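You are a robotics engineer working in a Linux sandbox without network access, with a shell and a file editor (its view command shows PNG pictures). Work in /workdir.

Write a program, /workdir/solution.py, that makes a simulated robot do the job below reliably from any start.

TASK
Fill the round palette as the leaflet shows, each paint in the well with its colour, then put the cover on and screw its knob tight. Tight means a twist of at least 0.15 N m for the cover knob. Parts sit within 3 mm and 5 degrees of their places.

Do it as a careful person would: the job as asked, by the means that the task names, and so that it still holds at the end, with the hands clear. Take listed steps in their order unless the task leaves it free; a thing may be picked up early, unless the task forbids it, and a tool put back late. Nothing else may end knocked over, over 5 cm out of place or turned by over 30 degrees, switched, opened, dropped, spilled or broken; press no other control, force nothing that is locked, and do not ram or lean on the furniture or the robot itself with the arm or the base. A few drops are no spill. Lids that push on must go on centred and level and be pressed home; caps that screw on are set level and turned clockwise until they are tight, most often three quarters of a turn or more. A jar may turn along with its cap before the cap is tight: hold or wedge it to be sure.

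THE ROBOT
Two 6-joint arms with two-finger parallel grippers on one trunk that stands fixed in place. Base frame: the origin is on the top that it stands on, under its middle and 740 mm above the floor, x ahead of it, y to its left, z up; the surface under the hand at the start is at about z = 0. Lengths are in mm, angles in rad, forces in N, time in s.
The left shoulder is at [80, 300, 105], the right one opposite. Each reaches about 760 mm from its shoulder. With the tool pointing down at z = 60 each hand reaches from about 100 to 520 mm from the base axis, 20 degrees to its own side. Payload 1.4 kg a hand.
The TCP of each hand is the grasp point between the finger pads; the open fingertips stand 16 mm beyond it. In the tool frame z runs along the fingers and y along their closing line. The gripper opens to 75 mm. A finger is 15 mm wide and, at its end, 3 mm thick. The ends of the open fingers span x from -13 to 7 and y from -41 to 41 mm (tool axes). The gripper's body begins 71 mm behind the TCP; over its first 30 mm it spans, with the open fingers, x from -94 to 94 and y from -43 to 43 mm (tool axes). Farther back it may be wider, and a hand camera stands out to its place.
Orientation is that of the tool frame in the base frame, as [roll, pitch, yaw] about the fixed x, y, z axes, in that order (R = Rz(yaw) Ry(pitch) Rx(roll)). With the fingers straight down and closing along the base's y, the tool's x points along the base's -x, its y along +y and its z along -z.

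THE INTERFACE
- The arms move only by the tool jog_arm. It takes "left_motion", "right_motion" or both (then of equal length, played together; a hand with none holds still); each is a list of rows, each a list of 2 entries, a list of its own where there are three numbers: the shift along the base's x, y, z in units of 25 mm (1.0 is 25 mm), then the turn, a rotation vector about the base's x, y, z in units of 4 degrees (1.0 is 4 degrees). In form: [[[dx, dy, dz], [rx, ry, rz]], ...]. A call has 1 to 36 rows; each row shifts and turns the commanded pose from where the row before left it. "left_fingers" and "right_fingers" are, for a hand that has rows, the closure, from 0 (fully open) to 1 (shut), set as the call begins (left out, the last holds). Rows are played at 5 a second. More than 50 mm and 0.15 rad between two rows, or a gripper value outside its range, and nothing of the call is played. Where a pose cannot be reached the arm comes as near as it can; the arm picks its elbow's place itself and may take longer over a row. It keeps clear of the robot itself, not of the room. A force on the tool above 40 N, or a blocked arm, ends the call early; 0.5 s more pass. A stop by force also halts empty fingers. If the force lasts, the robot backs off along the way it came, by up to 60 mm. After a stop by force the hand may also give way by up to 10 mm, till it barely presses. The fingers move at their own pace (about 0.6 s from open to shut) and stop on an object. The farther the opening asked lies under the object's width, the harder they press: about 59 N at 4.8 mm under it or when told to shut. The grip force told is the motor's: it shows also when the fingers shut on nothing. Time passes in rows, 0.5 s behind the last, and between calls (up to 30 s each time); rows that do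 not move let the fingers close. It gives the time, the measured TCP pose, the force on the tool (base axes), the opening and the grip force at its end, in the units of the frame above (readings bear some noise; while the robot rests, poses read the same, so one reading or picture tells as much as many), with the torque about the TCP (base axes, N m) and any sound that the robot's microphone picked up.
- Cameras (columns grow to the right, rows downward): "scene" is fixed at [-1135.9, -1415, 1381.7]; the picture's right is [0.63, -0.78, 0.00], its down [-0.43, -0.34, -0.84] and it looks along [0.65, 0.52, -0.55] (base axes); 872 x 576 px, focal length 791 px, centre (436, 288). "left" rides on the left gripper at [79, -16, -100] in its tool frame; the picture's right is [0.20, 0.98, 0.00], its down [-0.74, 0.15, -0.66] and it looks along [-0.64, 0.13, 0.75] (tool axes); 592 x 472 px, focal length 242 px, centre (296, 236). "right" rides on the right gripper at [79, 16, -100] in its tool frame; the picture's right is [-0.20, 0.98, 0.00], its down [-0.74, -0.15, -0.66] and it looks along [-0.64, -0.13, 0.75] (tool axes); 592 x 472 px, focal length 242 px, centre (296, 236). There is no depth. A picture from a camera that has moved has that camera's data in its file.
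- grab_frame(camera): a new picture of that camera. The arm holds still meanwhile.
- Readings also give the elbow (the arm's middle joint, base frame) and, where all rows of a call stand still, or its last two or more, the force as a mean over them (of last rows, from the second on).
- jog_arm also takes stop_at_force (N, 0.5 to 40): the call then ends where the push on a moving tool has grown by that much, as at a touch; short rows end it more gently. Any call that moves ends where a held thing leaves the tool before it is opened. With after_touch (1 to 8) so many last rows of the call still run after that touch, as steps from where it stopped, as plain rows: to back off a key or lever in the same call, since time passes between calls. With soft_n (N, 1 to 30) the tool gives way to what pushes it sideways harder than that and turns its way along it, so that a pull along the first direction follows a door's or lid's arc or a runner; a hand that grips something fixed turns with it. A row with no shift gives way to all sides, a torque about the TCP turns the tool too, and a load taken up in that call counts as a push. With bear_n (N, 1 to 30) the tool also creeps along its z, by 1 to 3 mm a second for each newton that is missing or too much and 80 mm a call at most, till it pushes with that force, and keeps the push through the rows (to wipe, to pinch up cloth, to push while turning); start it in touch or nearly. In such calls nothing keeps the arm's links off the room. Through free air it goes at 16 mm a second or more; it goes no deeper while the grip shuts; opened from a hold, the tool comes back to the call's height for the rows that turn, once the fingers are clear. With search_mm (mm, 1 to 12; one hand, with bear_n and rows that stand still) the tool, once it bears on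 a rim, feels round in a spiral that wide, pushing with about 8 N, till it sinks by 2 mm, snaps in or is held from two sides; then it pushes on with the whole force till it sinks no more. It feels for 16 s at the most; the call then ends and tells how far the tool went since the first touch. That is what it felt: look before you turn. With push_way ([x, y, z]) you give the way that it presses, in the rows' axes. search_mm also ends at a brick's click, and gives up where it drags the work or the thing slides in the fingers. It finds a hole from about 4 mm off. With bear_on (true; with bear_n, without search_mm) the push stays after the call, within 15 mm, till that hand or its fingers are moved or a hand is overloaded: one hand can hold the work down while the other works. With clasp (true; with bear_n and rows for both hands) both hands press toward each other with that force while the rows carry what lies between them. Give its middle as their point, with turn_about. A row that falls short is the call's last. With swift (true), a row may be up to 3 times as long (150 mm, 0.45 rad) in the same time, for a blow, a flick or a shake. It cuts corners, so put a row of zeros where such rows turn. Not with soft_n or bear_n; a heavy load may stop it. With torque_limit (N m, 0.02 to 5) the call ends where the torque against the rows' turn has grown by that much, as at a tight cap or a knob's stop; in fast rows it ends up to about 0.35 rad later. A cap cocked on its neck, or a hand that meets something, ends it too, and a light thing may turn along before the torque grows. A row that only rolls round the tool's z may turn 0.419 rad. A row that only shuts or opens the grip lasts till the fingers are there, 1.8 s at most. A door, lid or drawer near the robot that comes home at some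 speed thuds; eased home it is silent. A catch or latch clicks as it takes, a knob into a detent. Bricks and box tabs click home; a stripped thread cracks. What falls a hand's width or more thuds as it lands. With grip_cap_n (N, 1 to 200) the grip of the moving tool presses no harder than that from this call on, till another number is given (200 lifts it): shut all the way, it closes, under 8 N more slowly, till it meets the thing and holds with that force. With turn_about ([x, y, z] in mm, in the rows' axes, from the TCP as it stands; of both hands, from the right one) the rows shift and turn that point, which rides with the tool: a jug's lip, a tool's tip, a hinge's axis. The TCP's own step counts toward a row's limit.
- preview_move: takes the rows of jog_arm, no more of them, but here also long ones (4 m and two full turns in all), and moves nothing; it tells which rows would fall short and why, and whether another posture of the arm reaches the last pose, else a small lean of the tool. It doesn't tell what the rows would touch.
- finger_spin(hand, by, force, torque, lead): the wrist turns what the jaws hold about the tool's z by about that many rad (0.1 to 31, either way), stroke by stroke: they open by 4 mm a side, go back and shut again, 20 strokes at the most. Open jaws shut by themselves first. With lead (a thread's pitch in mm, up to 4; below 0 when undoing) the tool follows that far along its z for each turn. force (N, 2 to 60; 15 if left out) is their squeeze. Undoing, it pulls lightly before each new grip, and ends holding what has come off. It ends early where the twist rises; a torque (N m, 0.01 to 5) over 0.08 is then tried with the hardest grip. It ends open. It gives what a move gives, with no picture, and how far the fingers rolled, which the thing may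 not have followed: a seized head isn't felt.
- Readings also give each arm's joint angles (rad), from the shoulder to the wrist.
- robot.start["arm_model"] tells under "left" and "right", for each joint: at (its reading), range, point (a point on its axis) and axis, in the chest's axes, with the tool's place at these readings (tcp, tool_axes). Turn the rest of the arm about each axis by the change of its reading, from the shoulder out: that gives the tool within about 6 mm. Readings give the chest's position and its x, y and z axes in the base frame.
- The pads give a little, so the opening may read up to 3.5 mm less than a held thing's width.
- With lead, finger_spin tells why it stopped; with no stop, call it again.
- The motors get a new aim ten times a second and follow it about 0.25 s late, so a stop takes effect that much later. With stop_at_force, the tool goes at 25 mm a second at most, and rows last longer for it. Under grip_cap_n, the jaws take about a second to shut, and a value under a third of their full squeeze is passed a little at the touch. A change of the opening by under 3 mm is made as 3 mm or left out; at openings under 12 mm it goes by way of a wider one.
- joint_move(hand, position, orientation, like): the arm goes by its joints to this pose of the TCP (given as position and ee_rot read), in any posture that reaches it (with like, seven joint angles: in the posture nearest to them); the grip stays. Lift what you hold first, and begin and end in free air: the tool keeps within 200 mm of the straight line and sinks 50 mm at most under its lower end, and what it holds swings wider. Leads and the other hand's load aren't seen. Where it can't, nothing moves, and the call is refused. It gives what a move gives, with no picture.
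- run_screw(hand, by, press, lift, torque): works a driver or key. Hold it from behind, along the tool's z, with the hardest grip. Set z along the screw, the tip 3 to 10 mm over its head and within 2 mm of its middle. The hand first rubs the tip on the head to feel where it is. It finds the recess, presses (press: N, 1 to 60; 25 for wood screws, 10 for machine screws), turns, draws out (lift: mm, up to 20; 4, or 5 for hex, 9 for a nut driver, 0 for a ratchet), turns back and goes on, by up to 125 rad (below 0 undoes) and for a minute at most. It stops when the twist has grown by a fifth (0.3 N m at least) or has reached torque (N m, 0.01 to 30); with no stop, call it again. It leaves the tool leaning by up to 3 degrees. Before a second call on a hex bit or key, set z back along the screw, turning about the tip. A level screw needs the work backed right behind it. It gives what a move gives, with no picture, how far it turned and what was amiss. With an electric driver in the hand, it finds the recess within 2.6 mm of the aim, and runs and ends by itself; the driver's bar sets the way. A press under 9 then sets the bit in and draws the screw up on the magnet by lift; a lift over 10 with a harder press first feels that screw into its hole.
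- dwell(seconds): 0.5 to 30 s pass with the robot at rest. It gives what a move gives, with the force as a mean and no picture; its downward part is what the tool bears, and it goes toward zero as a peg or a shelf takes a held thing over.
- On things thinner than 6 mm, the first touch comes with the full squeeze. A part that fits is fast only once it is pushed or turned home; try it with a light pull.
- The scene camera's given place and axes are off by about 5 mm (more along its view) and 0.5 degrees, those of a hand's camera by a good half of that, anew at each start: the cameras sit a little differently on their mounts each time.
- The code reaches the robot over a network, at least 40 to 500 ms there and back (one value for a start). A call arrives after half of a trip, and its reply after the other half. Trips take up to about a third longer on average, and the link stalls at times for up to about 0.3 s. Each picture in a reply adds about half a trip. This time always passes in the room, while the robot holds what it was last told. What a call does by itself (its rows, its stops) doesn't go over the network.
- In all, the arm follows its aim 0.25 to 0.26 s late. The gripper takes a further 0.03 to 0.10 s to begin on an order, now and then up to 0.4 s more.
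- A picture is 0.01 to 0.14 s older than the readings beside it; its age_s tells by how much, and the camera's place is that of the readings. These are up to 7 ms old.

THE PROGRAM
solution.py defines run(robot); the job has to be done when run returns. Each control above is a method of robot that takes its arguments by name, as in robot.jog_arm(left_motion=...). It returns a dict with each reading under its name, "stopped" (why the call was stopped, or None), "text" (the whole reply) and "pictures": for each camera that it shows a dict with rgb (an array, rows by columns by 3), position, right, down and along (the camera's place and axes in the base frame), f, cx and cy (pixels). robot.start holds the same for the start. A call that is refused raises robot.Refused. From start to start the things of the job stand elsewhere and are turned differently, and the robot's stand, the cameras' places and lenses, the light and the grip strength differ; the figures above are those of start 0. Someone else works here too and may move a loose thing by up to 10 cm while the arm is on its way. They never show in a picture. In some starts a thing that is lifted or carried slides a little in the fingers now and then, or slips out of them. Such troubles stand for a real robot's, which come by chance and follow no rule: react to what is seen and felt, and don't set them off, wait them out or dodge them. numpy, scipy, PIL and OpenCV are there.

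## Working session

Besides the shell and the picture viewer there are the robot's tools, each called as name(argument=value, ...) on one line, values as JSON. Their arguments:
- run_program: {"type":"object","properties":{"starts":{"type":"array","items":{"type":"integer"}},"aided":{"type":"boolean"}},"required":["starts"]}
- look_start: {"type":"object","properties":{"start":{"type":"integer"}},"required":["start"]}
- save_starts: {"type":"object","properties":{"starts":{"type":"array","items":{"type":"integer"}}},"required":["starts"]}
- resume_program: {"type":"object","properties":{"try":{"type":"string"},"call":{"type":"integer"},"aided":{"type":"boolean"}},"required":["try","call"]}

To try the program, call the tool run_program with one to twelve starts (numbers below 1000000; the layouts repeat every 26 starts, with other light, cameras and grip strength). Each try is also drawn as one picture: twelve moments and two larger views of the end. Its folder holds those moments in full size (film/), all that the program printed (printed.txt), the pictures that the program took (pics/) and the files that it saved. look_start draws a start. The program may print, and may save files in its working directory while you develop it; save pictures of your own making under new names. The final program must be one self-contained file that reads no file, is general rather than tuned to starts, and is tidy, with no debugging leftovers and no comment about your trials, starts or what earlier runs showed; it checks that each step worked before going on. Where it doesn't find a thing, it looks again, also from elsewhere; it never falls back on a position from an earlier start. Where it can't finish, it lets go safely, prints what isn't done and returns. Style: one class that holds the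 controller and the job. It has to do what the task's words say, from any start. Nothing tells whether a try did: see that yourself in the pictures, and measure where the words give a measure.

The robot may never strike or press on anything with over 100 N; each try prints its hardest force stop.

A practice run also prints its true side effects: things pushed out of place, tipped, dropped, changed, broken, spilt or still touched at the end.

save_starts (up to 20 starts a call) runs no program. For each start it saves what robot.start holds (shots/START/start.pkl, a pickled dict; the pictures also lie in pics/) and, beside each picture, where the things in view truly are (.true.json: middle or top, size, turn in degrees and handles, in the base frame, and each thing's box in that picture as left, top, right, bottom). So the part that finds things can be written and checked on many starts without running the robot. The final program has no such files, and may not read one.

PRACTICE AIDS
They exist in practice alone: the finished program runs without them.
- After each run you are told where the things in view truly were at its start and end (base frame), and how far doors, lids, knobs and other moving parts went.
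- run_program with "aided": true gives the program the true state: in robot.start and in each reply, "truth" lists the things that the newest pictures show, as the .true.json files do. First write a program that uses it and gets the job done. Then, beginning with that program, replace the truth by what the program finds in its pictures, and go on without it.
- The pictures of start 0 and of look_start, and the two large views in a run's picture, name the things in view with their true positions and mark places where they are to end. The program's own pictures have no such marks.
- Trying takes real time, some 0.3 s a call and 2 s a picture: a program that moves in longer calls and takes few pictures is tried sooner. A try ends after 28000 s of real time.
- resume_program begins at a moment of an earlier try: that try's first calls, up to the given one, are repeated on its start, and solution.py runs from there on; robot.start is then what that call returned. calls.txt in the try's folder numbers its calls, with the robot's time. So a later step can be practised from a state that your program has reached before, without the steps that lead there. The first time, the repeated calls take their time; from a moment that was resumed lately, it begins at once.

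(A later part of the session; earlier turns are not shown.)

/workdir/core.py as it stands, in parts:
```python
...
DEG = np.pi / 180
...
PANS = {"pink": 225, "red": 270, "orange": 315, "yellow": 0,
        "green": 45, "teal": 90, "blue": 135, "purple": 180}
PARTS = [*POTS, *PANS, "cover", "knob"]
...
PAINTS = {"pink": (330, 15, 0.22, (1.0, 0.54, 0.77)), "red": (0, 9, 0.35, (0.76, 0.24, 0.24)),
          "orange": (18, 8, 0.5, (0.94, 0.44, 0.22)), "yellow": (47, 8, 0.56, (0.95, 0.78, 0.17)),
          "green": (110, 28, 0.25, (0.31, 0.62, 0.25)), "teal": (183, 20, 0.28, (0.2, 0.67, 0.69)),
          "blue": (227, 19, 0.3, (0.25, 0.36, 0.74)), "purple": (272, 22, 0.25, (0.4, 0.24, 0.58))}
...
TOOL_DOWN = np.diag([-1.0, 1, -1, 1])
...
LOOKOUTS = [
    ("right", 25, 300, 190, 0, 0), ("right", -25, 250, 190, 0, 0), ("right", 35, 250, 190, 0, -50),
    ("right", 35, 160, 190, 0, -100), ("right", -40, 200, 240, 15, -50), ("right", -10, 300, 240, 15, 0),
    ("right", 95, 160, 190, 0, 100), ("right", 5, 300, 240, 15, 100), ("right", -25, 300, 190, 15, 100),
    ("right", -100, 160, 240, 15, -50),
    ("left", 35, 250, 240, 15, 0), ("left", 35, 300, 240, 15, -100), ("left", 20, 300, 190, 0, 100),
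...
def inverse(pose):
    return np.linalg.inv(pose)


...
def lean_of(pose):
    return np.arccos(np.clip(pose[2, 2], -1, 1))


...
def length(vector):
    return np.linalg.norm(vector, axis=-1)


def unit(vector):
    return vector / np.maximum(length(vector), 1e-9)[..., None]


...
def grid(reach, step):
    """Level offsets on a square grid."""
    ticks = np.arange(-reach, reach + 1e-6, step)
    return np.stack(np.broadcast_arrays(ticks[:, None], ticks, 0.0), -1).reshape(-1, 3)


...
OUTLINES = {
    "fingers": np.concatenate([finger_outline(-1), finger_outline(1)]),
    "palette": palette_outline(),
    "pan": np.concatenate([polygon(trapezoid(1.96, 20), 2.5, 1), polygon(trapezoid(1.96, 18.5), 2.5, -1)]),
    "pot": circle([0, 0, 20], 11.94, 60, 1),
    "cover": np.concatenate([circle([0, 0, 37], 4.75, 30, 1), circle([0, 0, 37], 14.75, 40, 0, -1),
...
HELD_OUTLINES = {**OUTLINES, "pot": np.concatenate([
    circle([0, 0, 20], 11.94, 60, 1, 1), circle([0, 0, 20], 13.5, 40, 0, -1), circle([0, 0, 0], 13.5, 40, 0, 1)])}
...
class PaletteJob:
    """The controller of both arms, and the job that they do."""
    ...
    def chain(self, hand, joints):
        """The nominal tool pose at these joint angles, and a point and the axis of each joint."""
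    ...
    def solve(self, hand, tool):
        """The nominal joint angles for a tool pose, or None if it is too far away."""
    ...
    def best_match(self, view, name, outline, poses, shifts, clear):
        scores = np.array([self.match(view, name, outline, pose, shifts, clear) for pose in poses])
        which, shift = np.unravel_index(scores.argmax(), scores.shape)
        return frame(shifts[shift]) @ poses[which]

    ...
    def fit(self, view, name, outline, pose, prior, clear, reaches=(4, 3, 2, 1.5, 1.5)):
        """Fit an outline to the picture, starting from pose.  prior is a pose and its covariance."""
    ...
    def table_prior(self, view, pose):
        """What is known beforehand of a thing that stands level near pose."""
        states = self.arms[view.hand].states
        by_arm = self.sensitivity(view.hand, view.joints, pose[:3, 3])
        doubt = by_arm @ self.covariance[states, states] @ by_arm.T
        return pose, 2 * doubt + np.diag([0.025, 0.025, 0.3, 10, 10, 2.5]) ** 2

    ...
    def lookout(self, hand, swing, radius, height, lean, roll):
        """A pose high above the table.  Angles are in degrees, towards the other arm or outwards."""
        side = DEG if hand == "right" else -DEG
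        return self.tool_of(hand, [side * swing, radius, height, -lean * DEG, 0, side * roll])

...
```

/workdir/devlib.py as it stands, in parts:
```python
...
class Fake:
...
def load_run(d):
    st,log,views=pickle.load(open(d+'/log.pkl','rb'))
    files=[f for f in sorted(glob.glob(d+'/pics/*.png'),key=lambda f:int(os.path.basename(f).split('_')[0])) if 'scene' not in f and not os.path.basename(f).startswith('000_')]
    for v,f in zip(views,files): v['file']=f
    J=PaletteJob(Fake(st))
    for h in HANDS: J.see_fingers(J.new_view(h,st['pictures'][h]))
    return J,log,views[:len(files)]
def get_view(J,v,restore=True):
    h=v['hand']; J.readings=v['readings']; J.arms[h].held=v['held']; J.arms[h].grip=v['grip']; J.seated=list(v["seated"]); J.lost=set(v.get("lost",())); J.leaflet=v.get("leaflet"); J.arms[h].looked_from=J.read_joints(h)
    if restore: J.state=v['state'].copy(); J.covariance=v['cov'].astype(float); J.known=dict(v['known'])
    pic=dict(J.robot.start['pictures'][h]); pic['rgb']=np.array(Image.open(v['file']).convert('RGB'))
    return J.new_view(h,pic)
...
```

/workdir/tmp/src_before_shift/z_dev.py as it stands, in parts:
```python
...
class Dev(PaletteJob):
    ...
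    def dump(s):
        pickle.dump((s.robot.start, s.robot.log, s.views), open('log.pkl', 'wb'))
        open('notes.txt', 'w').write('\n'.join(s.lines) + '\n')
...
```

View /workdir/tmp/a.png

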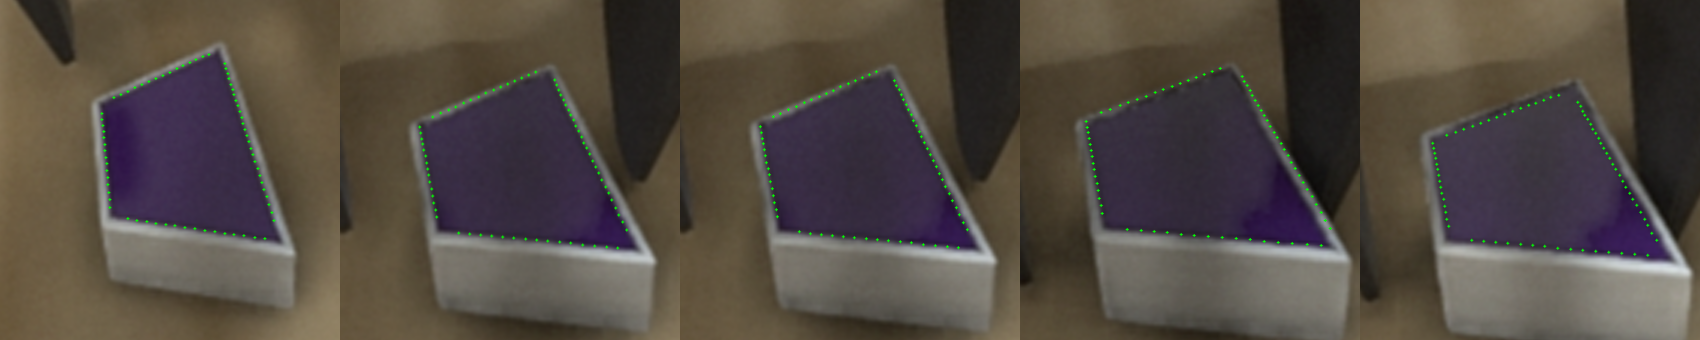

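```bash
cd /workdir && cat > dev96.py <<'E'
from devlib import *
import sys
KS=(0,0.4,0.8,1.5)
class R(PaletteJob):
    K=0
    def channel(s,view,name):
        if name not in PANS: return PaletteJob.channel(view,name)
        key=(name,s.K)
        if key not in view.channels:
            tint=np.array(PAINTS[name][3],np.float32)
            image=view.rgb@unit(unit(tint.mean()-tint)+s.K*(1-tint.mean())).astype(np.float32)
            soft=cv2.GaussianBlur(image,(0,0),1.1)
            view.channels[key]=cv2.GaussianBlur(image,(0,0),0.6),np.stack(np.gradient(soft)[::-1],-1)
        return view.channels[key]
out=[]
for d in (sorted(glob.glob('runs/04[36]_*'))+glob.glob('runs/050_*'))[int(sys.argv[1])::2]:
    J,log,views=load_run(d); J.__class__=R
    for v,nx in zip(views,views[1:]):
        name=next((n for n in PARTS if n not in v['seated']),None)
        if name not in PANS: continue
        view=get_view(J,nx and dict(v,state=nx['state'])); 
        if v['held']==name and nx['held']==name:
            exp=view.tool@nx['grip']; axes=np.kron(np.eye(2),view.tool[:3,:3]); row=[]
            for J.K in KS:
                f=J.fit(view,name,HELD_OUTLINES['pan'],exp,(exp,axes@np.diag([0.005,0.004,0.03,1.5,0.7,0.1])**2@axes.T),view.clear,(2.5,2,1.5,1.5))
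                row.append([f.quality,*(inverse(exp)@f.pose)[:3,3]] if f else [0,np.nan,np.nan,np.nan])
            out.append((d,v['n'],name,'held',np.array(row)))
        elif v['held'] is None and name in nx['known'] and name not in v['lost'] and length((view.tool-nx['known'][name])[:3,3])<100:
            exp=nx['known'][name]; row=[]
            for J.K in KS:
                g=J.best_match(view,name,OUTLINES['pan'],[exp],grid(4,1),view.clear)
                f=J.fit(view,name,OUTLINES['pan'],g,J.table_prior(view,g),view.clear)
                row.append([f.quality,*(inverse(exp)@f.pose)[:3,3]] if f else [0,np.nan,np.nan,np.nan])
            out.append((d,v['n'],name,'table',np.array(row)))
pickle.dump(out,open(f'tmp/k{sys.argv[1]}.pkl','wb'))
E
(timeout 550 python3 dev96.py 0 &  timeout 550 python3 dev96.py 1; wait); cat > dev97.py <<'E'
import pickle,numpy as np
from core import PANS
O=pickle.load(open('tmp/k0.pkl','rb'))+pickle.load(open('tmp/k1.pkl','rb'))
for mode in ('table','held'):
    for n in PANS:
        A=np.array([o[4] for o in O if o[2]==n and o[3]==mode])
        if mode=='table': s=' | '.join('q1 %.2f z %5.2f sd %.2f mx %.1f'%(np.percentile(A[:,k,0],2),np.nanmedian(A[:,k,3]),np.nanstd(A[:,k,3]),np.nanmax(abs(A[:,k,3]))) for k in range(A.shape[1]))
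        else: s=' | '.join('q1 %.2f md %.2f xy %5.2f %5.2f'%(np.percentile(A[:,k,0],1),np.median(A[:,k,0]),*np.nanmedian(abs(A[:,k,1:3]),0)) for k in range(A.shape[1]))
        print(mode[0],n[:4].ljust(4),len(A),s)
E
python3 dev97.py; python3 - <<'E'
import pickle,glob,numpy as np
from devlib import *
o=[]
for d in sorted(glob.glob('runs/04[0-6]_*')):
    try: st,log,views=pickle.load(open(d+'/log.pkl','rb'))
    except Exception: continue
    y=[r['left_elbow'][1] for n,name,kw,r in log if 'left_elbow' in r]
    lean=[lean_of(v['grip']@TOOL_DOWN)/DEG for v in views if v['held']]
    if y: o.append((round(max(y)),d[5:],round(max(lean or [0]))))
print(sorted(o)[::-1][:14]); print(sorted([x[2] for x in o])[::-1][:14])
J=PaletteJob(Fake(st))
print([round(J.chain(h,J.solve(h,J.lookout(h,*l)))[1][2][1]) for h,*l in LOOKOUTS if h=='left'])
E
```

```text
t pink 186 q1 0.96 z  0.70 sd 0.37 mx 1.6 | q1 0.89 z  1.77 sd 0.45 mx 3.3 | q1 0.88 z  2.04 sd 0.48 mx 3.6 | q1 0.88 z  2.25 sd 0.49 mx 3.8
t red  98 q1 0.97 z  0.08 sd 0.92 mx 4.1 | q1 0.92 z  1.39 sd 0.80 mx 2.7 | q1 0.91 z  1.61 sd 0.79 mx 3.1 | q1 0.91 z  1.76 sd 0.78 mx 3.2
t oran 203 q1 0.94 z  0.35 sd 0.54 mx 2.6 | q1 0.87 z  1.57 sd 0.63 mx 3.6 | q1 0.86 z  1.86 sd 0.64 mx 3.8 | q1 0.82 z  2.05 sd 0.65 mx 4.0
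t yell 101 q1 0.96 z  0.35 sd 0.71 mx 2.8 | q1 0.93 z  1.92 sd 0.75 mx 3.9 | q1 0.89 z  2.56 sd 0.68 mx 4.4 | q1 0.87 z  2.97 sd 0.65 mx 4.8
t gree 158 q1 0.76 z  0.03 sd 0.83 mx 2.7 | q1 0.85 z  1.81 sd 0.81 mx 3.8 | q1 0.85 z  2.00 sd 0.82 mx 3.9 | q1 0.85 z  2.08 sd 0.83 mx 4.0
t teal 172 q1 0.85 z -0.14 sd 0.98 mx 3.8 | q1 0.89 z  2.32 sd 0.74 mx 3.9 | q1 0.88 z  2.70 sd 0.74 mx 4.6 | q1 0.89 z  2.90 sd 0.74 mx 4.5
t blue 177 q1 0.80 z  0.09 sd 0.99 mx 6.6 | q1 0.88 z  1.72 sd 0.70 mx 3.8 | q1 0.87 z  1.84 sd 0.70 mx 3.9 | q1 0.88 z  1.95 sd 0.71 mx 4.0
t purp 177 q1 0.76 z -0.04 sd 0.79 mx 3.1 | q1 0.89 z  2.06 sd 0.76 mx 4.4 | q1 0.89 z  2.17 sd 0.77 mx 4.5 | q1 0.88 z  2.27 sd 0.78 mx 4.6
h pink 90 q1 0.86 md 1.00 xy  0.01  0.02 | q1 0.51 md 0.68 xy  0.15  0.11 | q1 0.43 md 0.60 xy  0.23  0.15 | q1 0.42 md 0.57 xy  0.30  0.18
h red  62 q1 0.91 md 1.00 xy  0.02  0.02 | q1 0.60 md 0.72 xy  0.17  0.09 | q1 0.52 md 0.69 xy  0.19  0.10 | q1 0.50 md 0.65 xy  0.19  0.10
h oran 84 q1 0.86 md 1.00 xy  0.02  0.02 | q1 0.55 md 0.74 xy  0.15  0.13 | q1 0.50 md 0.68 xy  0.21  0.15 | q1 0.45 md 0.65 xy  0.25  0.17
h yell 59 q1 0.94 md 1.00 xy  0.01  0.01 | q1 0.61 md 0.72 xy  0.18  0.14 | q1 0.50 md 0.62 xy  0.26  0.18 | q1 0.48 md 0.56 xy  0.34  0.15
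h gree 79 q1 0.47 md 0.95 xy  0.02  0.02 | q1 0.46 md 0.64 xy  0.25  0.24 | q1 0.46 md 0.62 xy  0.26  0.27 | q1 0.46 md 0.60 xy  0.28  0.30
h teal 80 q1 0.64 md 0.82 xy  0.02  0.03 | q1 0.45 md 0.62 xy  0.33  0.40 | q1 0.46 md 0.60 xy  0.37  0.49 | q1 0.43 md 0.60 xy  0.42  0.52
h blue 82 q1 0.65 md 0.83 xy  0.02  0.03 | q1 0.55 md 0.79 xy  0.23  0.17 | q1 0.55 md 0.78 xy  0.26  0.16 | q1 0.53 md 0.76 xy  0.28  0.19
h purp 96 q1 0.63 md 0.84 xy  0.02  0.03 | q1 0.39 md 0.61 xy  0.30  0.16 | q1 0.39 md 0.62 xy  0.32  0.17 | q1 0.39 md 0.61 xy  0.35  0.18
[(368, '040_start68', 16), (356, '040_start86', 32), (353, '046_start95', 24), (352, '040_start69', 24), (331, '046_start105', 8), (331, '043_start83', 32), (331, '042_start79', 1), (323, '043_start94', 16), (322, '046_start103', 16), (322, '043_start84', 16), (322, '042_start81', 24), (321, '042_start77', 8), (321, '042_start74', 24), (319, '046_start100', 24)]
[32, 32, 32, 32, 32, 32, 24, 24, 24, 24, 24, 24, 24, 24]
[309, 281, 284, 316, 363, 296, 352]
```

```bash
cd /workdir && python3 - <<'E'
import pickle,numpy as np
O=pickle.load(open('tmp/k0.pkl','rb'))+pickle.load(open('tmp/k1.pkl','rb'))
A=np.array([o[4] for o in O if o[3]=='table' and o[2] in ('green','teal','blue','purple')])
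q=A[:,0,0]; dz=A[:,0,3]-A[:,1,3]; dz-=np.nanmedian(dz[q>0.97])
for lo,hi in ((0.97,1.01),(0.93,0.97),(0.9,0.93),(0.85,0.9),(0.8,0.85),(0.7,0.8),(0,0.7)):
    m=(q>=lo)&(q<hi)&~np.isnan(dz); print(lo,hi,m.sum(),'rms %.2f max %.1f'%(np.sqrt((dz[m]**2).mean()),abs(dz[m]).max()) if m.any() else '')
E
sed -n 196,208p src/b_model.py; grep -n '^MATCH' -B1 src/a_head.py
```

```text
0.97 1.01 332 rms 0.88 max 3.7
0.93 0.97 107 rms 0.92 max 2.6
0.9 0.93 118 rms 1.10 max 6.2
0.85 0.9 75 rms 0.68 max 2.0
0.8 0.85 29 rms 1.18 max 4.2
0.7 0.8 20 rms 1.45 max 5.0
0 0.7 3 rms 2.57 max 4.1
                self.drift(view.hand, 10)
            yaw, x, y = self.state[states]
            if kind_of(name) not in ("pan", "palette"):
                yaw = yaw_of(fit.pose)
            residual = difference(fit.pose, upright(x, y, 0, yaw))
            pull = np.linalg.solve(rows @ self.covariance @ rows.T + noise, residual)
            if residual @ pull < 30:
                self.learn(rows, residual, noise)
                before = view.pose
                self.pose_view(view)
                return view.pose @ inverse(before) @ nudged(fit.pose, -fit.covariance @ pull)
        return fit.pose if abs(fit.pose[2, 3]) < 5 and lean_of(fit.pose) < 4 * DEG else None

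53-# The share of a part's outline that has to lie on edges: near its known place, and anywhere else.
54:MATCH = {"pan": (0.7, 0.75), "pot": (0.7, 0.85), "cover": (0.6, 0.65), "knob": (0.7, 0.76)}
```

```bash
cd /workdir && ls && wc -l src/*.py && cat final.sh mk.sh build.sh ed.py
```

```text
__pycache__
build.sh
core.py
dev0.py
dev1.py
dev10.py
dev11.py
dev12.py
dev13.py
dev14.py
dev15.py
dev16.py
dev17.py
dev18.py
dev19.py
dev2.py
dev20.py
dev21.py
dev22.py
dev23.py
dev24.py
dev25.py
dev26.py
dev27.py
dev28.py
dev29.py
dev3.py
dev30.py
dev31.py
dev32.py
dev33.py
dev34.py
dev35.py
dev36.py
dev37.py
dev38.py
dev39.py
dev4.py
dev40.py
dev41.py
dev42.py
dev43.py
dev44.py
dev45.py
dev46.py
dev47.py
dev48.py
dev49.py
dev5.py
dev50.py
dev51.py
dev52.py
dev53.py
dev54.py
dev55.py
dev56.py
dev57.py
dev58.py
dev59.py
dev6.py
dev60.py
dev61.py
dev62.py
dev63.py
dev64.py
dev65.py
dev66.py
dev67.py
dev68.py
dev69.py
dev7.py
dev70.py
dev71.py
dev72.py
dev73.py
dev74.py
dev75.py
dev76.py
dev77.py
dev78.py
dev79.py
dev8.py
dev80.py
dev81.py
dev82.py
dev83.py
dev84.py
dev85.py
dev86.py
dev87.py
dev88.py
dev89.py
dev9.py
dev90.py
dev91.py
dev92.py
dev93.py
dev94.py
dev95.py
dev96.py
dev97.py
devlib.py
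e1.py
e10.py
e11.py
e12.py
e13.py
e2.py
e3.py
e4.py
e5.py
e6.py
e7.py
e8.py
e9.py
ed.py
final.sh
kin.py
mk.sh
mont.py
pics
runs
shots
solution.py
src
start0
tmp
   395 src/a_head.py
   208 src/b_model.py
   472 src/c_see.py
   190 src/d_move.py
   185 src/e_plan.py
   265 src/f_job.py
    79 src/g_knob.py
    75 src/h_main.py
    84 src/z_dev.py
    21 src/z_drop.py
    28 src/z_drop2.py
    23 src/z_exp1.py
    22 src/z_exp10.py
     9 src/z_exp11.py
    29 src/z_exp2.py
    13 src/z_exp3.py
    11 src/z_exp4.py
    11 src/z_exp5.py
    44 src/z_exp6.py
    19 src/z_exp7.py
    33 src/z_exp8.py
    38 src/z_exp9.py
     6 src/z_full.py
    14 src/z_pitch.py
    18 src/z_reent.py
    23 src/z_shake.py
    15 src/z_tilt.py
  2330 total
#!/bin/bash
cd /workdir; ./build.sh; { cat core.py; printf '\n\ndef run(robot):\n    PaletteJob(robot).run()\n'; } > solution.py; python3 -c "import solution"
#!/bin/bash
cd /workdir; ./build.sh; cat core.py src/z_dev.py src/z_$1.py > solution.py; python3 -c "import solution"
#!/bin/bash
cd /workdir; cat src/[a-y]_*.py > core.py
def sub(f,a,b,cnt=1):
    s=open('src/'+f).read(); assert s.count(a)>=1,(f,a); open('src/'+f,'w').write(s.replace(a,b,cnt))
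def cut(f,start,end,new):
    s=open('src/'+f).read(); i=s.index(start); j=s.index(end,i) if end else len(s); open('src/'+f,'w').write(s[:i]+new+s[j:])
```

```bash
cd /workdir && cat src/a_head.py src/b_model.py
```

```text
"""Fill the colour-wheel palette, put its cover on and screw the knob tight.

Every part is found by fitting its outline to the pictures of the hand cameras.  A Kalman filter
over these fits calibrates both arms while they work.  The right hand does all the fitting and
aligns each part with its seat in one and the same picture; parts beyond its reach, or lying the
wrong way round for its wrist, are first set down on a free spot.  Lengths are in mm.
"""
import contextlib
import itertools
import re
from types import SimpleNamespace

import cv2
import numpy as np
from scipy.spatial.transform import Rotation

DEG = np.pi / 180
HANDS = ("left", "right")

# The parts, in the leaflet's order, with the bearing of their seats on the palette.
POTS = {"black": 60, "grey": 300, "brown": 180}
PANS = {"pink": 225, "red": 270, "orange": 315, "yellow": 0,
        "green": 45, "teal": 90, "blue": 135, "purple": 180}
PARTS = [*POTS, *PANS, "cover", "knob"]
THINGS = ["palette", *PARTS]

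# Paints in a white-balanced picture: hue, its tolerance, least saturation, colour against white.
PAINTS = {"pink": (330, 15, 0.22, (1.0, 0.54, 0.77)), "red": (0, 9, 0.35, (0.76, 0.24, 0.24)),
          "orange": (18, 8, 0.5, (0.94, 0.44, 0.22)), "yellow": (47, 8, 0.56, (0.95, 0.78, 0.17)),
          "green": (110, 28, 0.25, (0.31, 0.62, 0.25)), "teal": (183, 20, 0.28, (0.2, 0.67, 0.69)),
          "blue": (227, 19, 0.3, (0.25, 0.36, 0.74)), "purple": (272, 22, 0.25, (0.4, 0.24, 0.58))}

# Mixes of red, green and blue in which dark things, white things and the clear cover stand out from wood.
MIXES = {"dark": (2 / 3, 2 / 3, 2 / 3), "white": (0, 0.5, 0.5), "cover": (-0.5, 0, 1.5)}

# The palette.
PALETTE_RADIUS, RIM_Z, FLOOR_Z, POST_Z = 113.0, 20.8, 12.0, 70.0
WELL_RADIUS, RING_RADIUS, DAB_RADII = 74.0, 28.54, (75.2, 100.65)

# The leaflet stands against the back wall and leans back from its front edge.
LEAFLET_WIDTH, LEAFLET_DEPTH, LEAFLET_LEAN = 420.0, 193.0, 35 * DEG

# Each kind of thing: height, width between the fingers, where it is gripped, radius of its footprint.
HEIGHT = {"pan": 20.0, "pot": 20.0, "cover": 37.0, "knob": 17.0}
WIDTH = {"pan": 38.8, "pot": 27.0, "cover": 30.0, "knob": 32.0, "palette": 8.0}
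TIPS_ABOVE_FOOT = {"pan": 10.5, "pot": 10.5, "cover": 23.0, "knob": 5.0, "palette": 61.0}
RADIUS = {"pan": 41.0, "pot": 13.5, "cover": 111.0, "knob": 16.0, "palette": PALETTE_RADIUS}

# The round things as obstacles: the radius and the top of each of their discs.
DISCS = {"pot": [(13.5, 20)], "knob": [(16, 17)], "cover": [(111, 19), (15, 37)],
         "palette": [(PALETTE_RADIUS, RIM_Z - 3), (9, POST_Z)]}

# The share of a part's outline that has to lie on edges: near its known place, and anywhere else.
MATCH = {"pan": (0.7, 0.75), "pot": (0.7, 0.85), "cover": (0.6, 0.65), "knob": (0.7, 0.76)}

# How high the hand waits above a grip, and how much wider than the part it opens.
HOVER, SLACK = 36.0, 17.0

# The height of a part's foot where it enters its seat, and how far it then sinks.
MOUTH_Z = {"pan": RIM_Z, "pot": RIM_Z, "cover": POST_Z - 17, "knob": POST_Z}
SINK = {"pan": 9.0, "pot": 9.0, "cover": 9.0, "knob": 4.5}

# The knob's thread, and the twist in N m that it is given beyond the wrist's own friction.
PITCH, TWIST = 1.25, 0.3

# The arms: joint angles are counted from the posture with the upper arm up and the tool down.
UPPER_ARM, FOREARM, WRIST, SHOULDER = 264.0, np.array([245.0, 0, 60]), 74.0, 20.0
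TCP_FROM_WRIST = np.array([44.0, 0, 166.3])
TOOL_DOWN = np.diag([-1.0, 1, -1, 1])
OPEN_WIDTH, TIP_Z = 75.0, 15.0
FRICTION_BAND = np.array([6, 12, 10, 9, 9, 7]) * 1e-3
JOINT_PLAY = np.array([1.4, 0.6, 0.35, 1.2, 0.5, 0.35]) * 1e-3
JOINT_DRIFT = np.array([0.14, 0.22, 0.16, 0.14, 0.28, 0.16]) * DEG
JOINT_LIMITS = np.array([[-2.5, -1.4, -1.4, -3.0, -1.4, -2.0], [2.5, 2.0, 1.44, -0.07, 1.4, 2.0]])
PITCH_STOP = -0.035

# An arm's calibration: the offsets of its joints, their sag, a shift of the whole, its camera's mount.
OFFSETS, SAGS, SHIFT, MOUNT, ARM_STATES = slice(0, 6), slice(6, 10), slice(10, 13), slice(13, 19), 19

# Balls that fill the right hand: place in the tool's frame, and radius.  Those of a finger move
# out with it; the last one stands for the camera's line of sight.
FINGER_BALLS = np.array([[0, 1, -2, 10.5], [-35, 6, -26, 10.5], [-4, 12, -60, 17.5], [-77, 9, -64, 21.5]])
HAND_BALLS = np.array([[-43, 0, -72, 50], [82, 18, -118, 20], [40, 8, -35, 6]])

# Capsules of the robot's body as the right arm meets it: two ends, and radius.  They are the pole's
# foot, the pole, the feet of both arms, and the other arm at rest.
BODY = np.array([[-4, 0, 0, -4, 0, 31, 55], [38, 0, 0, -167, 0, 500, 25], [60, -370, 46, 60, -230, 46, 41],
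                 [60, 370, 46, 60, 230, 46, 41], [80, 300, 105, 57, 300, 370, 60],
                 [260, 330, 150, 300, 335, 330, 90]])

# Places to look from: hand, and the wrist's swing, radius, height, lean and roll.
LOOKOUTS = [
    ("right", 25, 300, 190, 0, 0), ("right", -25, 250, 190, 0, 0), ("right", 35, 250, 190, 0, -50),
    ("right", 35, 160, 190, 0, -100), ("right", -40, 200, 240, 15, -50), ("right", -10, 300, 240, 15, 0),
    ("right", 95, 160, 190, 0, 100), ("right", 5, 300, 240, 15, 100), ("right", -25, 300, 190, 15, 100),
    ("right", -100, 160, 240, 15, -50),
    ("left", 35, 250, 240, 15, 0), ("left", 35, 300, 240, 15, -100), ("left", 20, 300, 190, 0, 100),
    ("left", 50, 250, 190, 15, 100), ("left", 80, 200, 240, 15, 50), ("left", 5, 300, 190, 0, -50),
    ("left", 35, 160, 190, 0, -100)]
REST = (-8, 240, 185, 0, 0)


def kind_of(name):
    return "pan" if name in PANS else "pot" if name in POTS else name


def title_of(name):
    return f"the {name} {kind_of(name)}" if kind_of(name) != name else f"the {name}"


def frame(position=(0, 0, 0), turn=(0, 0, 0)):
    """A 4 x 4 pose from a position and a rotation vector."""
    pose = np.eye(4)
    pose[:3, :3] = cv2.Rodrigues(np.array(turn, float))[0]
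    pose[:3, 3] = position
    return pose


def upright(x, y, z=0.0, yaw=0.0):
    return frame((x, y, z), (0, 0, yaw))


def inverse(pose):
    return np.linalg.inv(pose)


def carry(pose, points):
    return np.asarray(points, float) @ pose[:3, :3].T + pose[:3, 3]


def nudged(pose, step):
    """The pose turned about its own origin by step[:3] and shifted by step[3:], in outer axes."""
    moved = frame(turn=step[:3]) @ pose
    moved[:3, 3] = pose[:3, 3] + step[3:]
    return moved


def raised(pose, height):
    return frame((0, 0, height)) @ pose


def backed(tool, height):
    """The tool drawn back along its fingers until it is so much higher."""
    return tool @ frame((0, 0, height / tool[2, 2]))


def difference(pose, origin):
    """The step that nudges origin into pose."""
    turn = Rotation.from_matrix(pose[:3, :3] @ origin[:3, :3].T).as_rotvec()
    return np.r_[turn, pose[:3, 3] - origin[:3, 3]]


def yaw_of(pose):
    return np.arctan2(pose[1, 0] - pose[0, 1], pose[0, 0] + pose[1, 1])


def lean_of(pose):
    return np.arccos(np.clip(pose[2, 2], -1, 1))


def wrapped(angle):
    return (angle + np.pi) % (2 * np.pi) - np.pi


def length(vector):
    return np.linalg.norm(vector, axis=-1)


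def unit(vector):
    return vector / np.maximum(length(vector), 1e-9)[..., None]


def spokes(count):
    """Level unit vectors, evenly spread."""
    angle = np.arange(count) * 2 * np.pi / count
    return np.stack([np.cos(angle), np.sin(angle), 0 * angle], 1)


def grid(reach, step):
    """Level offsets on a square grid."""
    ticks = np.arange(-reach, reach + 1e-6, step)
    return np.stack(np.broadcast_arrays(ticks[:, None], ticks, 0.0), -1).reshape(-1, 3)


def seat_of(name):
    """Where a part belongs, in the palette's frame."""
    if name in PANS:
        return upright(0, 0, FLOOR_Z, PANS[name] * DEG) @ upright(WELL_RADIUS, 0)
    if name in POTS:
        return upright(0, 0, FLOOR_Z, POTS[name] * DEG) @ upright(RING_RADIUS, 0)
    return upright(0, 0, RIM_Z + (HEIGHT["cover"] if name == "knob" else 0))


# An outline is an array of edge samples.  Each has four vectors: its place, the edge's
# direction, the way to its brighter side, and the side from which it shows (zero: any side).

def line(start, end, count, bright, shows=(0, 0, 0)):
    start, end = np.array(start, float), np.array(end, float)
    places = start + (end - start) * np.linspace(0.1, 0.9, count)[:, None]
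    return np.stack(np.broadcast_arrays(places, unit(end - start), bright, shows), 1)


def circle(centre, radius, count, bright, shows=0):
    out = spokes(count)
    return np.stack([centre + radius * out, np.cross([0, 0, 1], out), bright * out, shows * out], 1)


def placed(pose, outline):
    moved = outline @ pose[:3, :3].T
    moved[:, 0] += pose[:3, 3]
    return moved


def trapezoid(inset, z):
    """The corners of a pan, clockwise from above, drawn in by inset."""
    def corner(x, side):
        half = (WELL_RADIUS + x) * np.tan(np.pi / 8) - (2.45 + inset) / np.cos(np.pi / 8)
        return x, side * half, z
    x = WIDTH["pan"] / 2 - inset
    return np.array([corner(x, 1), corner(x, -1), corner(-x, -1), corner(-x, 1)])


def polygon(corners, spacing, shows=0):
    """The sides of a level clockwise polygon that is darker than what surrounds it."""
    sides = []
    for start, end in zip(corners, np.roll(corners, -1, 0)):
        out = unit(np.cross([0, 0, 1], end - start))
        sides.append(line(start, end, round(length(end - start) / spacing), out, shows * out))
    return np.concatenate(sides)


def palette_outline():
    edges = [circle([0, 0, RIM_Z], PALETTE_RADIUS, 160, -1)]
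    for name in PANS:
        well = seat_of(name)
        edges.append(placed(well, polygon(trapezoid(-0.58, RIM_Z - FLOOR_Z), 5)))
        edges.append(placed(well, line((-24.1, -20, RIM_Z - FLOOR_Z), (-24.1, 20, RIM_Z - FLOOR_Z),
                                       8, (1, 0, 0))))
    for name in POTS:
        centre = np.r_[seat_of(name)[:2, 3], RIM_Z]
        edges += [circle(centre, 14.08, 20, 1), circle(centre, 17.12, 20, -1)]
    return np.concatenate(edges)


def finger_outline(side):
    """The silhouette of the end of a wide open finger, in the tool's frame."""
    y = side * OPEN_WIDTH / 2
    return np.concatenate([
        line((7, y + side * 2.39, 13), (7, y + side * 5.24, -3), 10, (0, side, 0)),
        line((-10.39, y, 9), (-28.38, y, -16), 10, (0, -side, 0)),
        line((6, y + side * 0.5, 14.66), (6, y + side * 2, 14.66), 3, (0, 0, 1))])


OUTLINES = {
    "fingers": np.concatenate([finger_outline(-1), finger_outline(1)]),
    "palette": palette_outline(),
    "pan": np.concatenate([polygon(trapezoid(1.96, 20), 2.5, 1), polygon(trapezoid(1.96, 18.5), 2.5, -1)]),
    "pot": circle([0, 0, 20], 11.94, 60, 1),
    "cover": np.concatenate([circle([0, 0, 37], 4.75, 30, 1), circle([0, 0, 37], 14.75, 40, 0, -1),
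                             circle([0, 0, 17.2], 14.9, 40, 0, 1), circle([0, 0, 16.6], 110.7, 48, -1, -1)]),
    "knob": np.concatenate([circle([0, 0, 17], 4.2, 20, 1), circle([0, 0, 16.1], 15.7, 48, 1, -1),
                            circle([0, 0, 2.6], 15.6, 48, 1, 1)]),
}

# Between the fingers, the far side of a pot's paint is lost in the shade.
HELD_OUTLINES = {**OUTLINES, "pot": np.concatenate([
    circle([0, 0, 20], 11.94, 60, 1, 1), circle([0, 0, 20], 13.5, 40, 0, -1), circle([0, 0, 0], 13.5, 40, 0, 1)])}


def cylinder(radius, bottom, top):
    rim = radius * spokes(16)
    return np.concatenate([rim + [0, 0, bottom], rim + [0, 0, top]])


# Convex hulls of what hides other things.
HULLS = {"pan": np.concatenate([trapezoid(0, 0), trapezoid(0, 20)]), "pot": cylinder(13.5, 0, 20),
         "cover": cylinder(15, 17, 37), "knob": cylinder(16, 0, 17), "palette": cylinder(4, 6, POST_Z)}

# Sections through a finger, from its tip to its root: z, the two ends in x, thickness.
FINGER = [(15, -6, 7, 2.5), (-4, -20, 8, 7), (-35, -42, 10, 21), (-58, -68, 12, 36), (-72, -94, 14, 40)]


def gripper_hulls(width):
    """Convex pieces of the gripper with its fingers width apart, in the tool's frame."""
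    hulls = [np.array(list(itertools.product((-94, 2), (-50, 50), (-62, -100))), float)]
    for side in (-1, 1):
        rings = [[(x, side * (width / 2 + y), z) for x in (back, front) for y in (0, thick)]
                 for z, back, front, thick in FINGER]
        hulls += [np.array(low + high, float) for low, high in zip(rings, rings[1:])]
    return hulls


def gripper_points(width):
    """Points all over the gripper and its camera, in the tool's frame."""
    hulls = gripper_hulls(width)
    return np.concatenate([(hull[:, None] + hull)[np.triu_indices(len(hull))] / 2 for hull in hulls]
                          + [cylinder(34, -130, -90) + [75, 0, 0]])


OPEN_GRIPPER = gripper_points(60)


def clearing_z(name):
    """How high a part's foot has to be to come over its seat."""
    return 43.0 if name in PANS else POST_Z + 10


def width_of(name, hold):
    """How far a thing keeps the fingers apart, given their pose in its frame or the reverse."""
    skew = abs(hold[1, 1]) if name in PANS else 0
    return (WIDTH[kind_of(name)] + 25 * skew) / np.sqrt(1 - skew ** 2)


def opening_for(name, hold):
    return min(width_of(name, hold) + SLACK, OPEN_WIDTH)


def hold_of(name, turn, tilt=0.0, sway=0.0):
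    """The tool's pose in the frame of a thing that it grips."""
    low = (tilt or sway) and name not in ("cover", "palette")
    tips = 7.5 if low else TIPS_ABOVE_FOOT[kind_of(name)]
    return (upright(0, 0, tips, turn) @ TOOL_DOWN @ frame(turn=(sway, 0, 0)) @ frame(turn=(0, tilt, 0))
            @ frame((0, 0, -TIP_Z)))


def resting_hold(name, grip):
    """The hold for setting a part down: as it is gripped, unless the fingers would meet the table first.

    Then the hand stays upright and the table rights the part."""
    hold = inverse(grip)
    if carry(hold, gripper_points(opening_for(name, hold)))[:, 2].min() > -4:
        return hold
    return hold_of(name, yaw_of(hold @ TOOL_DOWN))


PAN_SIDES = polygon(trapezoid(0, 0), 40)


def gap_to(name, pose, points):
    """How far points lie from a thing at pose."""
    local = carry(inverse(pose), points)
    if name in PANS:
        outside = (local @ PAN_SIDES[:, 2].T - (PAN_SIDES[:, 0] * PAN_SIDES[:, 2]).sum(1)).max(-1)
        layers = [(outside, HEIGHT["pan"])]
    else:
        layers = [(length(local[..., :2]) - radius, top) for radius, top in DISCS[kind_of(name)]]
    return np.min([np.hypot(outside.clip(0), (local[..., 2] - top).clip(0)) for outside, top in layers], 0)


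def project(view, points):
    """Pixels of points in the base frame; those behind the camera land outside the picture."""
    local = (points - view.pose[:3, 3]) @ view.pose[:3, :3]
    return view.focal * local[..., :2] / np.maximum(local[..., 2:], 5.0) + view.centre


def cast(view, pixels, z):
    """Where the rays through these pixels meet the level z."""
    flat = (np.asarray(pixels, float) - view.centre) / view.focal
    rays = np.concatenate([flat, np.ones_like(flat[..., :1])], -1) @ view.pose[:3, :3].T
    return view.pose[:3, 3] + rays * (z - view.pose[2, 3]) / np.minimum(rays[..., 2:], -0.05)


def sample(image, pixels):
    """Nearest values of an image at pixels; zero outside it."""
    column, row = np.moveaxis(np.floor(np.clip(pixels, -1, 9999)).astype(int), -1, 0)
    inside = (column >= 0) & (row >= 0) & (column < image.shape[1]) & (row < image.shape[0])
    values = image[np.where(inside, row, 0), np.where(inside, column, 0)]
    values[~inside] = 0
    return values


def paint_mask(hsv, colour):
    hue, tolerance, saturation, _ = PAINTS[colour]
    off = np.abs((hsv[..., 0] - hue + 180) % 360 - 180)
    return (off < tolerance) & (hsv[..., 1] > saturation) & (hsv[..., 2] > 25)


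def wood_mask(hsv):
    return (np.abs(hsv[..., 0] - 37) < 12) & (np.abs(hsv[..., 1] - 0.395) < 0.175) & (hsv[..., 2] > 25)


TABLE = (grid(500, 5) + [300, -100, 0]).reshape(201, 201, 3)


class Failure(Exception):
    """A step did not work out."""


class NotFound(Failure):
    """A thing does not show from any of the lookouts."""


class OutOfReach(Failure):
    """An arm can't get to where it has to."""


class PaletteJob:
    """The controller of both arms, and the job that they do."""

    def __init__(self, robot):
        self.robot = robot
        self.readings = robot.start
        self.arms = {hand: self.new_arm(hand) for hand in HANDS}
        self.state = np.zeros(2 * ARM_STATES + 3 * len(THINGS))
        self.covariance = np.eye(len(self.state))
        self.known = {}         # name: its last seen pose in the base frame
        self.seated = []        # the parts that are in their seats
        self.bare = np.zeros(TABLE.shape[:2], np.float32)   # over TABLE: above 0 wood, below 0 hidden
        self.leaflet = None     # the middle of its front edge
        self.tried = []         # the tool poses at which gripping or setting down came to nothing
        self.lost = set()       # the parts that have left the fingers and may lie on something
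        self.working = None     # the hand that the other one has made way for
        for hand in HANDS:
            self.arms[hand].aim = self.arms[hand].looked_from = self.read_joints(hand)
            self.init_calibration(hand)

    def due(self):
        """The part whose turn it is."""
        return next((name for name in PARTS if name not in self.seated), None)

    def take_as_seated(self, name):
        self.seated.append(name)
        self.known.pop(name, None)
        self.lost.discard(name)

    def take_as_lost(self, name):
        self.known.pop(name, None)
        self.lost.add(name)

    # ------------------------------------------------------------ kinematics and calibration

    def new_arm(self, hand):
        picture = self.readings["pictures"][hand]
        camera = frame(picture["position"])
        camera[:3, :3] = Rotation.from_matrix(
            np.stack([picture[axis] for axis in ("right", "down", "along")], 1)).as_matrix()
        foot = self.readings["arm_model"][hand]["point"][0]
        first = ARM_STATES * HANDS.index(hand)
        return SimpleNamespace(
            base=np.array([foot[0], foot[1], 0]) + self.readings["chest position"],
            mount=inverse(self.read_tool(hand)) @ camera, states=slice(first, first + ARM_STATES),
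            aim=None, looked_from=None, held=None, grip=None, greys=[], levels=[])

    def read_tool(self, hand):
        turn = Rotation.from_euler("xyz", self.readings[hand + "_ee_rot"]).as_rotvec()
        return frame(self.readings[hand + "_position"], turn)

    def read_joints(self, hand):
        q = self.readings[hand + "_joint angles"]
        side = 1 if hand == "right" else -1
        joints = np.array([side * q[0], q[1], q[3] - np.pi / 2, q[4] - np.pi / 2,
                           side * (np.pi / 2 - q[5]), -side * q[6]])
        from_pose = self.solve(hand, self.read_tool(hand))
        if from_pose is None or np.abs(from_pose - joints).max() > 0.01:
            return joints
        return (joints + from_pose) / 2

    def chain(self, hand, joints):
        """The nominal tool pose at these joint angles, and a point and the axis of each joint."""
        offsets = [self.arms[hand].base, (SHOULDER, 0, 0), (0, 0, UPPER_ARM), FOREARM,
                   (0, 0, -WRIST), (0, 0, 0)]
        pose, points, axes = np.eye(4), [], []
        for offset, index, angle in zip(offsets, (2, 1, 1, 1, 0, 2), joints):
            pose = pose @ frame(offset, np.eye(3)[index] * angle)
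            points.append(pose[:3, 3])
            axes.append(pose[:3, index])
        return pose @ TOOL_DOWN @ frame(TCP_FROM_WRIST), np.array(points), np.array(axes)

    def posture_of(self, hand, tool):
        """The swing, radius and height of the wrist, and its pitch, sway and roll."""
        wrist = carry(tool, -TCP_FROM_WRIST) - self.arms[hand].base
        swing = np.arctan2(wrist[1], wrist[0])
        turn = upright(0, 0, 0, -swing) @ tool @ TOOL_DOWN
        return np.array([swing, length(wrist[:2]), wrist[2], np.arctan2(turn[0, 2], turn[2, 2]),
                         -np.arcsin(turn[1, 2]), np.arctan2(turn[1, 0], turn[1, 1])])

    def tool_of(self, hand, posture):
        swing, radius, height, pitch, sway, roll = posture
        return (upright(*self.arms[hand].base, swing) @ frame((radius, 0, height), (0, pitch, 0))
                @ frame(turn=(sway, 0, 0)) @ upright(0, 0, 0, roll) @ TOOL_DOWN @ frame(TCP_FROM_WRIST))

    def solve(self, hand, tool):
        """The nominal joint angles for a tool pose, or None if it is too far away."""
        swing, radius, height, pitch, sway, roll = self.posture_of(hand, tool)
        x, z = radius - SHOULDER + WRIST * np.sin(pitch), height + WRIST * np.cos(pitch)
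        span, forearm = np.hypot(x, z), length(FOREARM)
        if not 60 < span < UPPER_ARM + forearm - 1:
            return None
        shoulder = np.arctan2(x, z) - np.arccos(
            (UPPER_ARM ** 2 + span ** 2 - forearm ** 2) / (2 * UPPER_ARM * span))
        elbow = np.arccos((span ** 2 - UPPER_ARM ** 2 - forearm ** 2) / (2 * UPPER_ARM * forearm))
        elbow -= np.arctan2(FOREARM[0], FOREARM[2])
        return np.array([swing, shoulder, elbow, pitch - shoulder - elbow, sway, roll])

    def loads(self, hand, joints):
        """Roughly, the torque of the arm's own weight on each joint, in N m."""
        tool, points, axes = self.chain(hand, joints)
        centres = np.array([points[1:3].mean(0), points[2:4].mean(0), points[4] + 50 * tool[:3, 2]])
        weights = np.array([0.012, 0.010, 0.013])
        beyond = np.arange(6)[:, None] <= [1, 2, 5]
        torques = np.cross(centres - points[:, None], [0, 0, -1.0]) * (weights * beyond)[..., None]
        return (torques.sum(1) * axes).sum(1)

    def calibration(self, hand):
        return self.state[self.arms[hand].states]

    def joint_errors(self, hand, joints):
        """How far the joint angles lie from those read: offsets, and sag under load."""
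        values = self.calibration(hand)
        return values[OFFSETS] + np.r_[0, values[SAGS], 0] * self.loads(hand, joints)

    def true_pose(self, hand, joints):
        """Where the tool truly is at these joint readings, as far as the calibration tells."""
        return frame(self.calibration(hand)[SHIFT]) @ self.chain(hand, joints + self.joint_errors(hand, joints))[0]

    def tool_pose(self, hand):
        return self.true_pose(hand, self.read_joints(hand))

    def joints_for(self, hand, tool, margin=0.0):
        """The joint readings at which the tool truly has this pose; None if it is out of reach."""
        true, joints = self.solve(hand, tool), self.solve(hand, frame(-self.calibration(hand)[SHIFT]) @ tool)
        if true is None or joints is None:
            return None
        both = np.array([true, joints - self.joint_errors(hand, joints)])
        inside = (both > JOINT_LIMITS[0] + margin) & (both < JOINT_LIMITS[1] - margin)
        return both[1] if inside.all() else None

    def mount_of(self, hand):
        return nudged(self.arms[hand].mount, self.calibration(hand)[MOUNT])

    def sensitivity(self, hand, joints, point):
        """How a thing seen at point turns and shifts with each of the arm's calibration values."""
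        tool, points, axes = self.chain(hand, joints + self.joint_errors(hand, joints))
        camera, point = (tool @ self.arms[hand].mount)[:3, 3], point - self.calibration(hand)[SHIFT]
        by_joint = np.hstack([axes, np.cross(axes, point - points)])
        by_sag = (by_joint * self.loads(hand, joints)[:, None])[1:5]
        own = tool[:3, :3].T
        return np.vstack([by_joint, by_sag, np.eye(6)[3:], np.hstack([own, np.cross(own, point - camera)]),
                          np.hstack([0 * own, own])]).T

    def init_calibration(self, hand):
        """The joints may read some degrees wrong, but the TCP is about where it is read at first."""
        states, joints = self.arms[hand].states, self.read_joints(hand)
        self.calibration(hand)[SAGS] = [0.0008, 0.002, 0.009, 0.009]
        spread = np.r_[np.array([1, 1, 1, 3, 2, 3]) * DEG, 0.0008, 0.002, 0.004, 0.006,
                       [100.0] * 3, [0.2 * DEG] * 3, [3.0] * 3]
        self.covariance[states, states] = np.diag(spread ** 2)
        tcp, rows = self.tool_pose(hand)[:3, 3], np.zeros((3, len(self.state)))
        rows[:, states][:, :MOUNT.start] = self.sensitivity(hand, joints, tcp)[3:, :MOUNT.start]
        self.learn(rows, self.read_tool(hand)[:3, 3] - tcp, np.eye(3) * 2.0 ** 2)

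    def drift(self, hand, way):
        """The errors of the joints wander as the arm moves; way is in rad."""
        offsets = self.arms[hand].states.start + np.arange(6)
        self.covariance[offsets, offsets] += JOINT_DRIFT ** 2 * way

    def learn(self, rows, residual, noise):
        """One Kalman update."""
        spread = rows @ self.covariance @ rows.T + noise
        gain = np.linalg.solve(spread, rows @ self.covariance).T
        self.state += gain @ residual
        self.covariance -= gain @ spread @ gain.T
        self.covariance = (self.covariance + self.covariance.T) / 2

    @staticmethod
    def states_of(name):
        first = 2 * ARM_STATES + 3 * THINGS.index(name)
        return slice(first, first + 3)

    def reset_place(self, name, pose):
        """Take a thing to lie roughly at pose, wherever it was before."""
        states = self.states_of(name)
        self.state[states] = [yaw_of(pose), pose[0, 3], pose[1, 3]]
        self.covariance[states, :] = self.covariance[:, states] = 0
        self.covariance[states, states] = np.diag([0.5, 30.0, 30.0]) ** 2

    def absorb(self, view, name, fit):
        """Learn from the sight of a thing.  Gives its pose, or None if it isn't flat on the table."""
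        states, arm = self.states_of(name), self.arms[view.hand]
        by_arm = self.sensitivity(view.hand, view.joints, fit.pose[:3, 3])
        rows = np.zeros((6, len(self.state)))
        rows[:, arm.states] = -by_arm
        rows[2:5, states] = np.eye(3)
        play = by_arm[:, :6] * JOINT_PLAY
        noise = fit.covariance + play @ play.T
        self.covariance[states, states] += np.diag([0.001, 0.1, 0.1]) ** 2
        for doubt in range(name not in self.known, 3 if name == "palette" else 2):
            if doubt:
                self.reset_place(name, fit.pose)
            if doubt == 2:
                self.drift(view.hand, 10)
            yaw, x, y = self.state[states]
            if kind_of(name) not in ("pan", "palette"):
                yaw = yaw_of(fit.pose)
            residual = difference(fit.pose, upright(x, y, 0, yaw))
            pull = np.linalg.solve(rows @ self.covariance @ rows.T + noise, residual)
            if residual @ pull < 30:
                self.learn(rows, residual, noise)
                before = view.pose
                self.pose_view(view)
                return view.pose @ inverse(before) @ nudged(fit.pose, -fit.covariance @ pull)
        return fit.pose if abs(fit.pose[2, 3]) < 5 and lean_of(fit.pose) < 4 * DEG else None
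```

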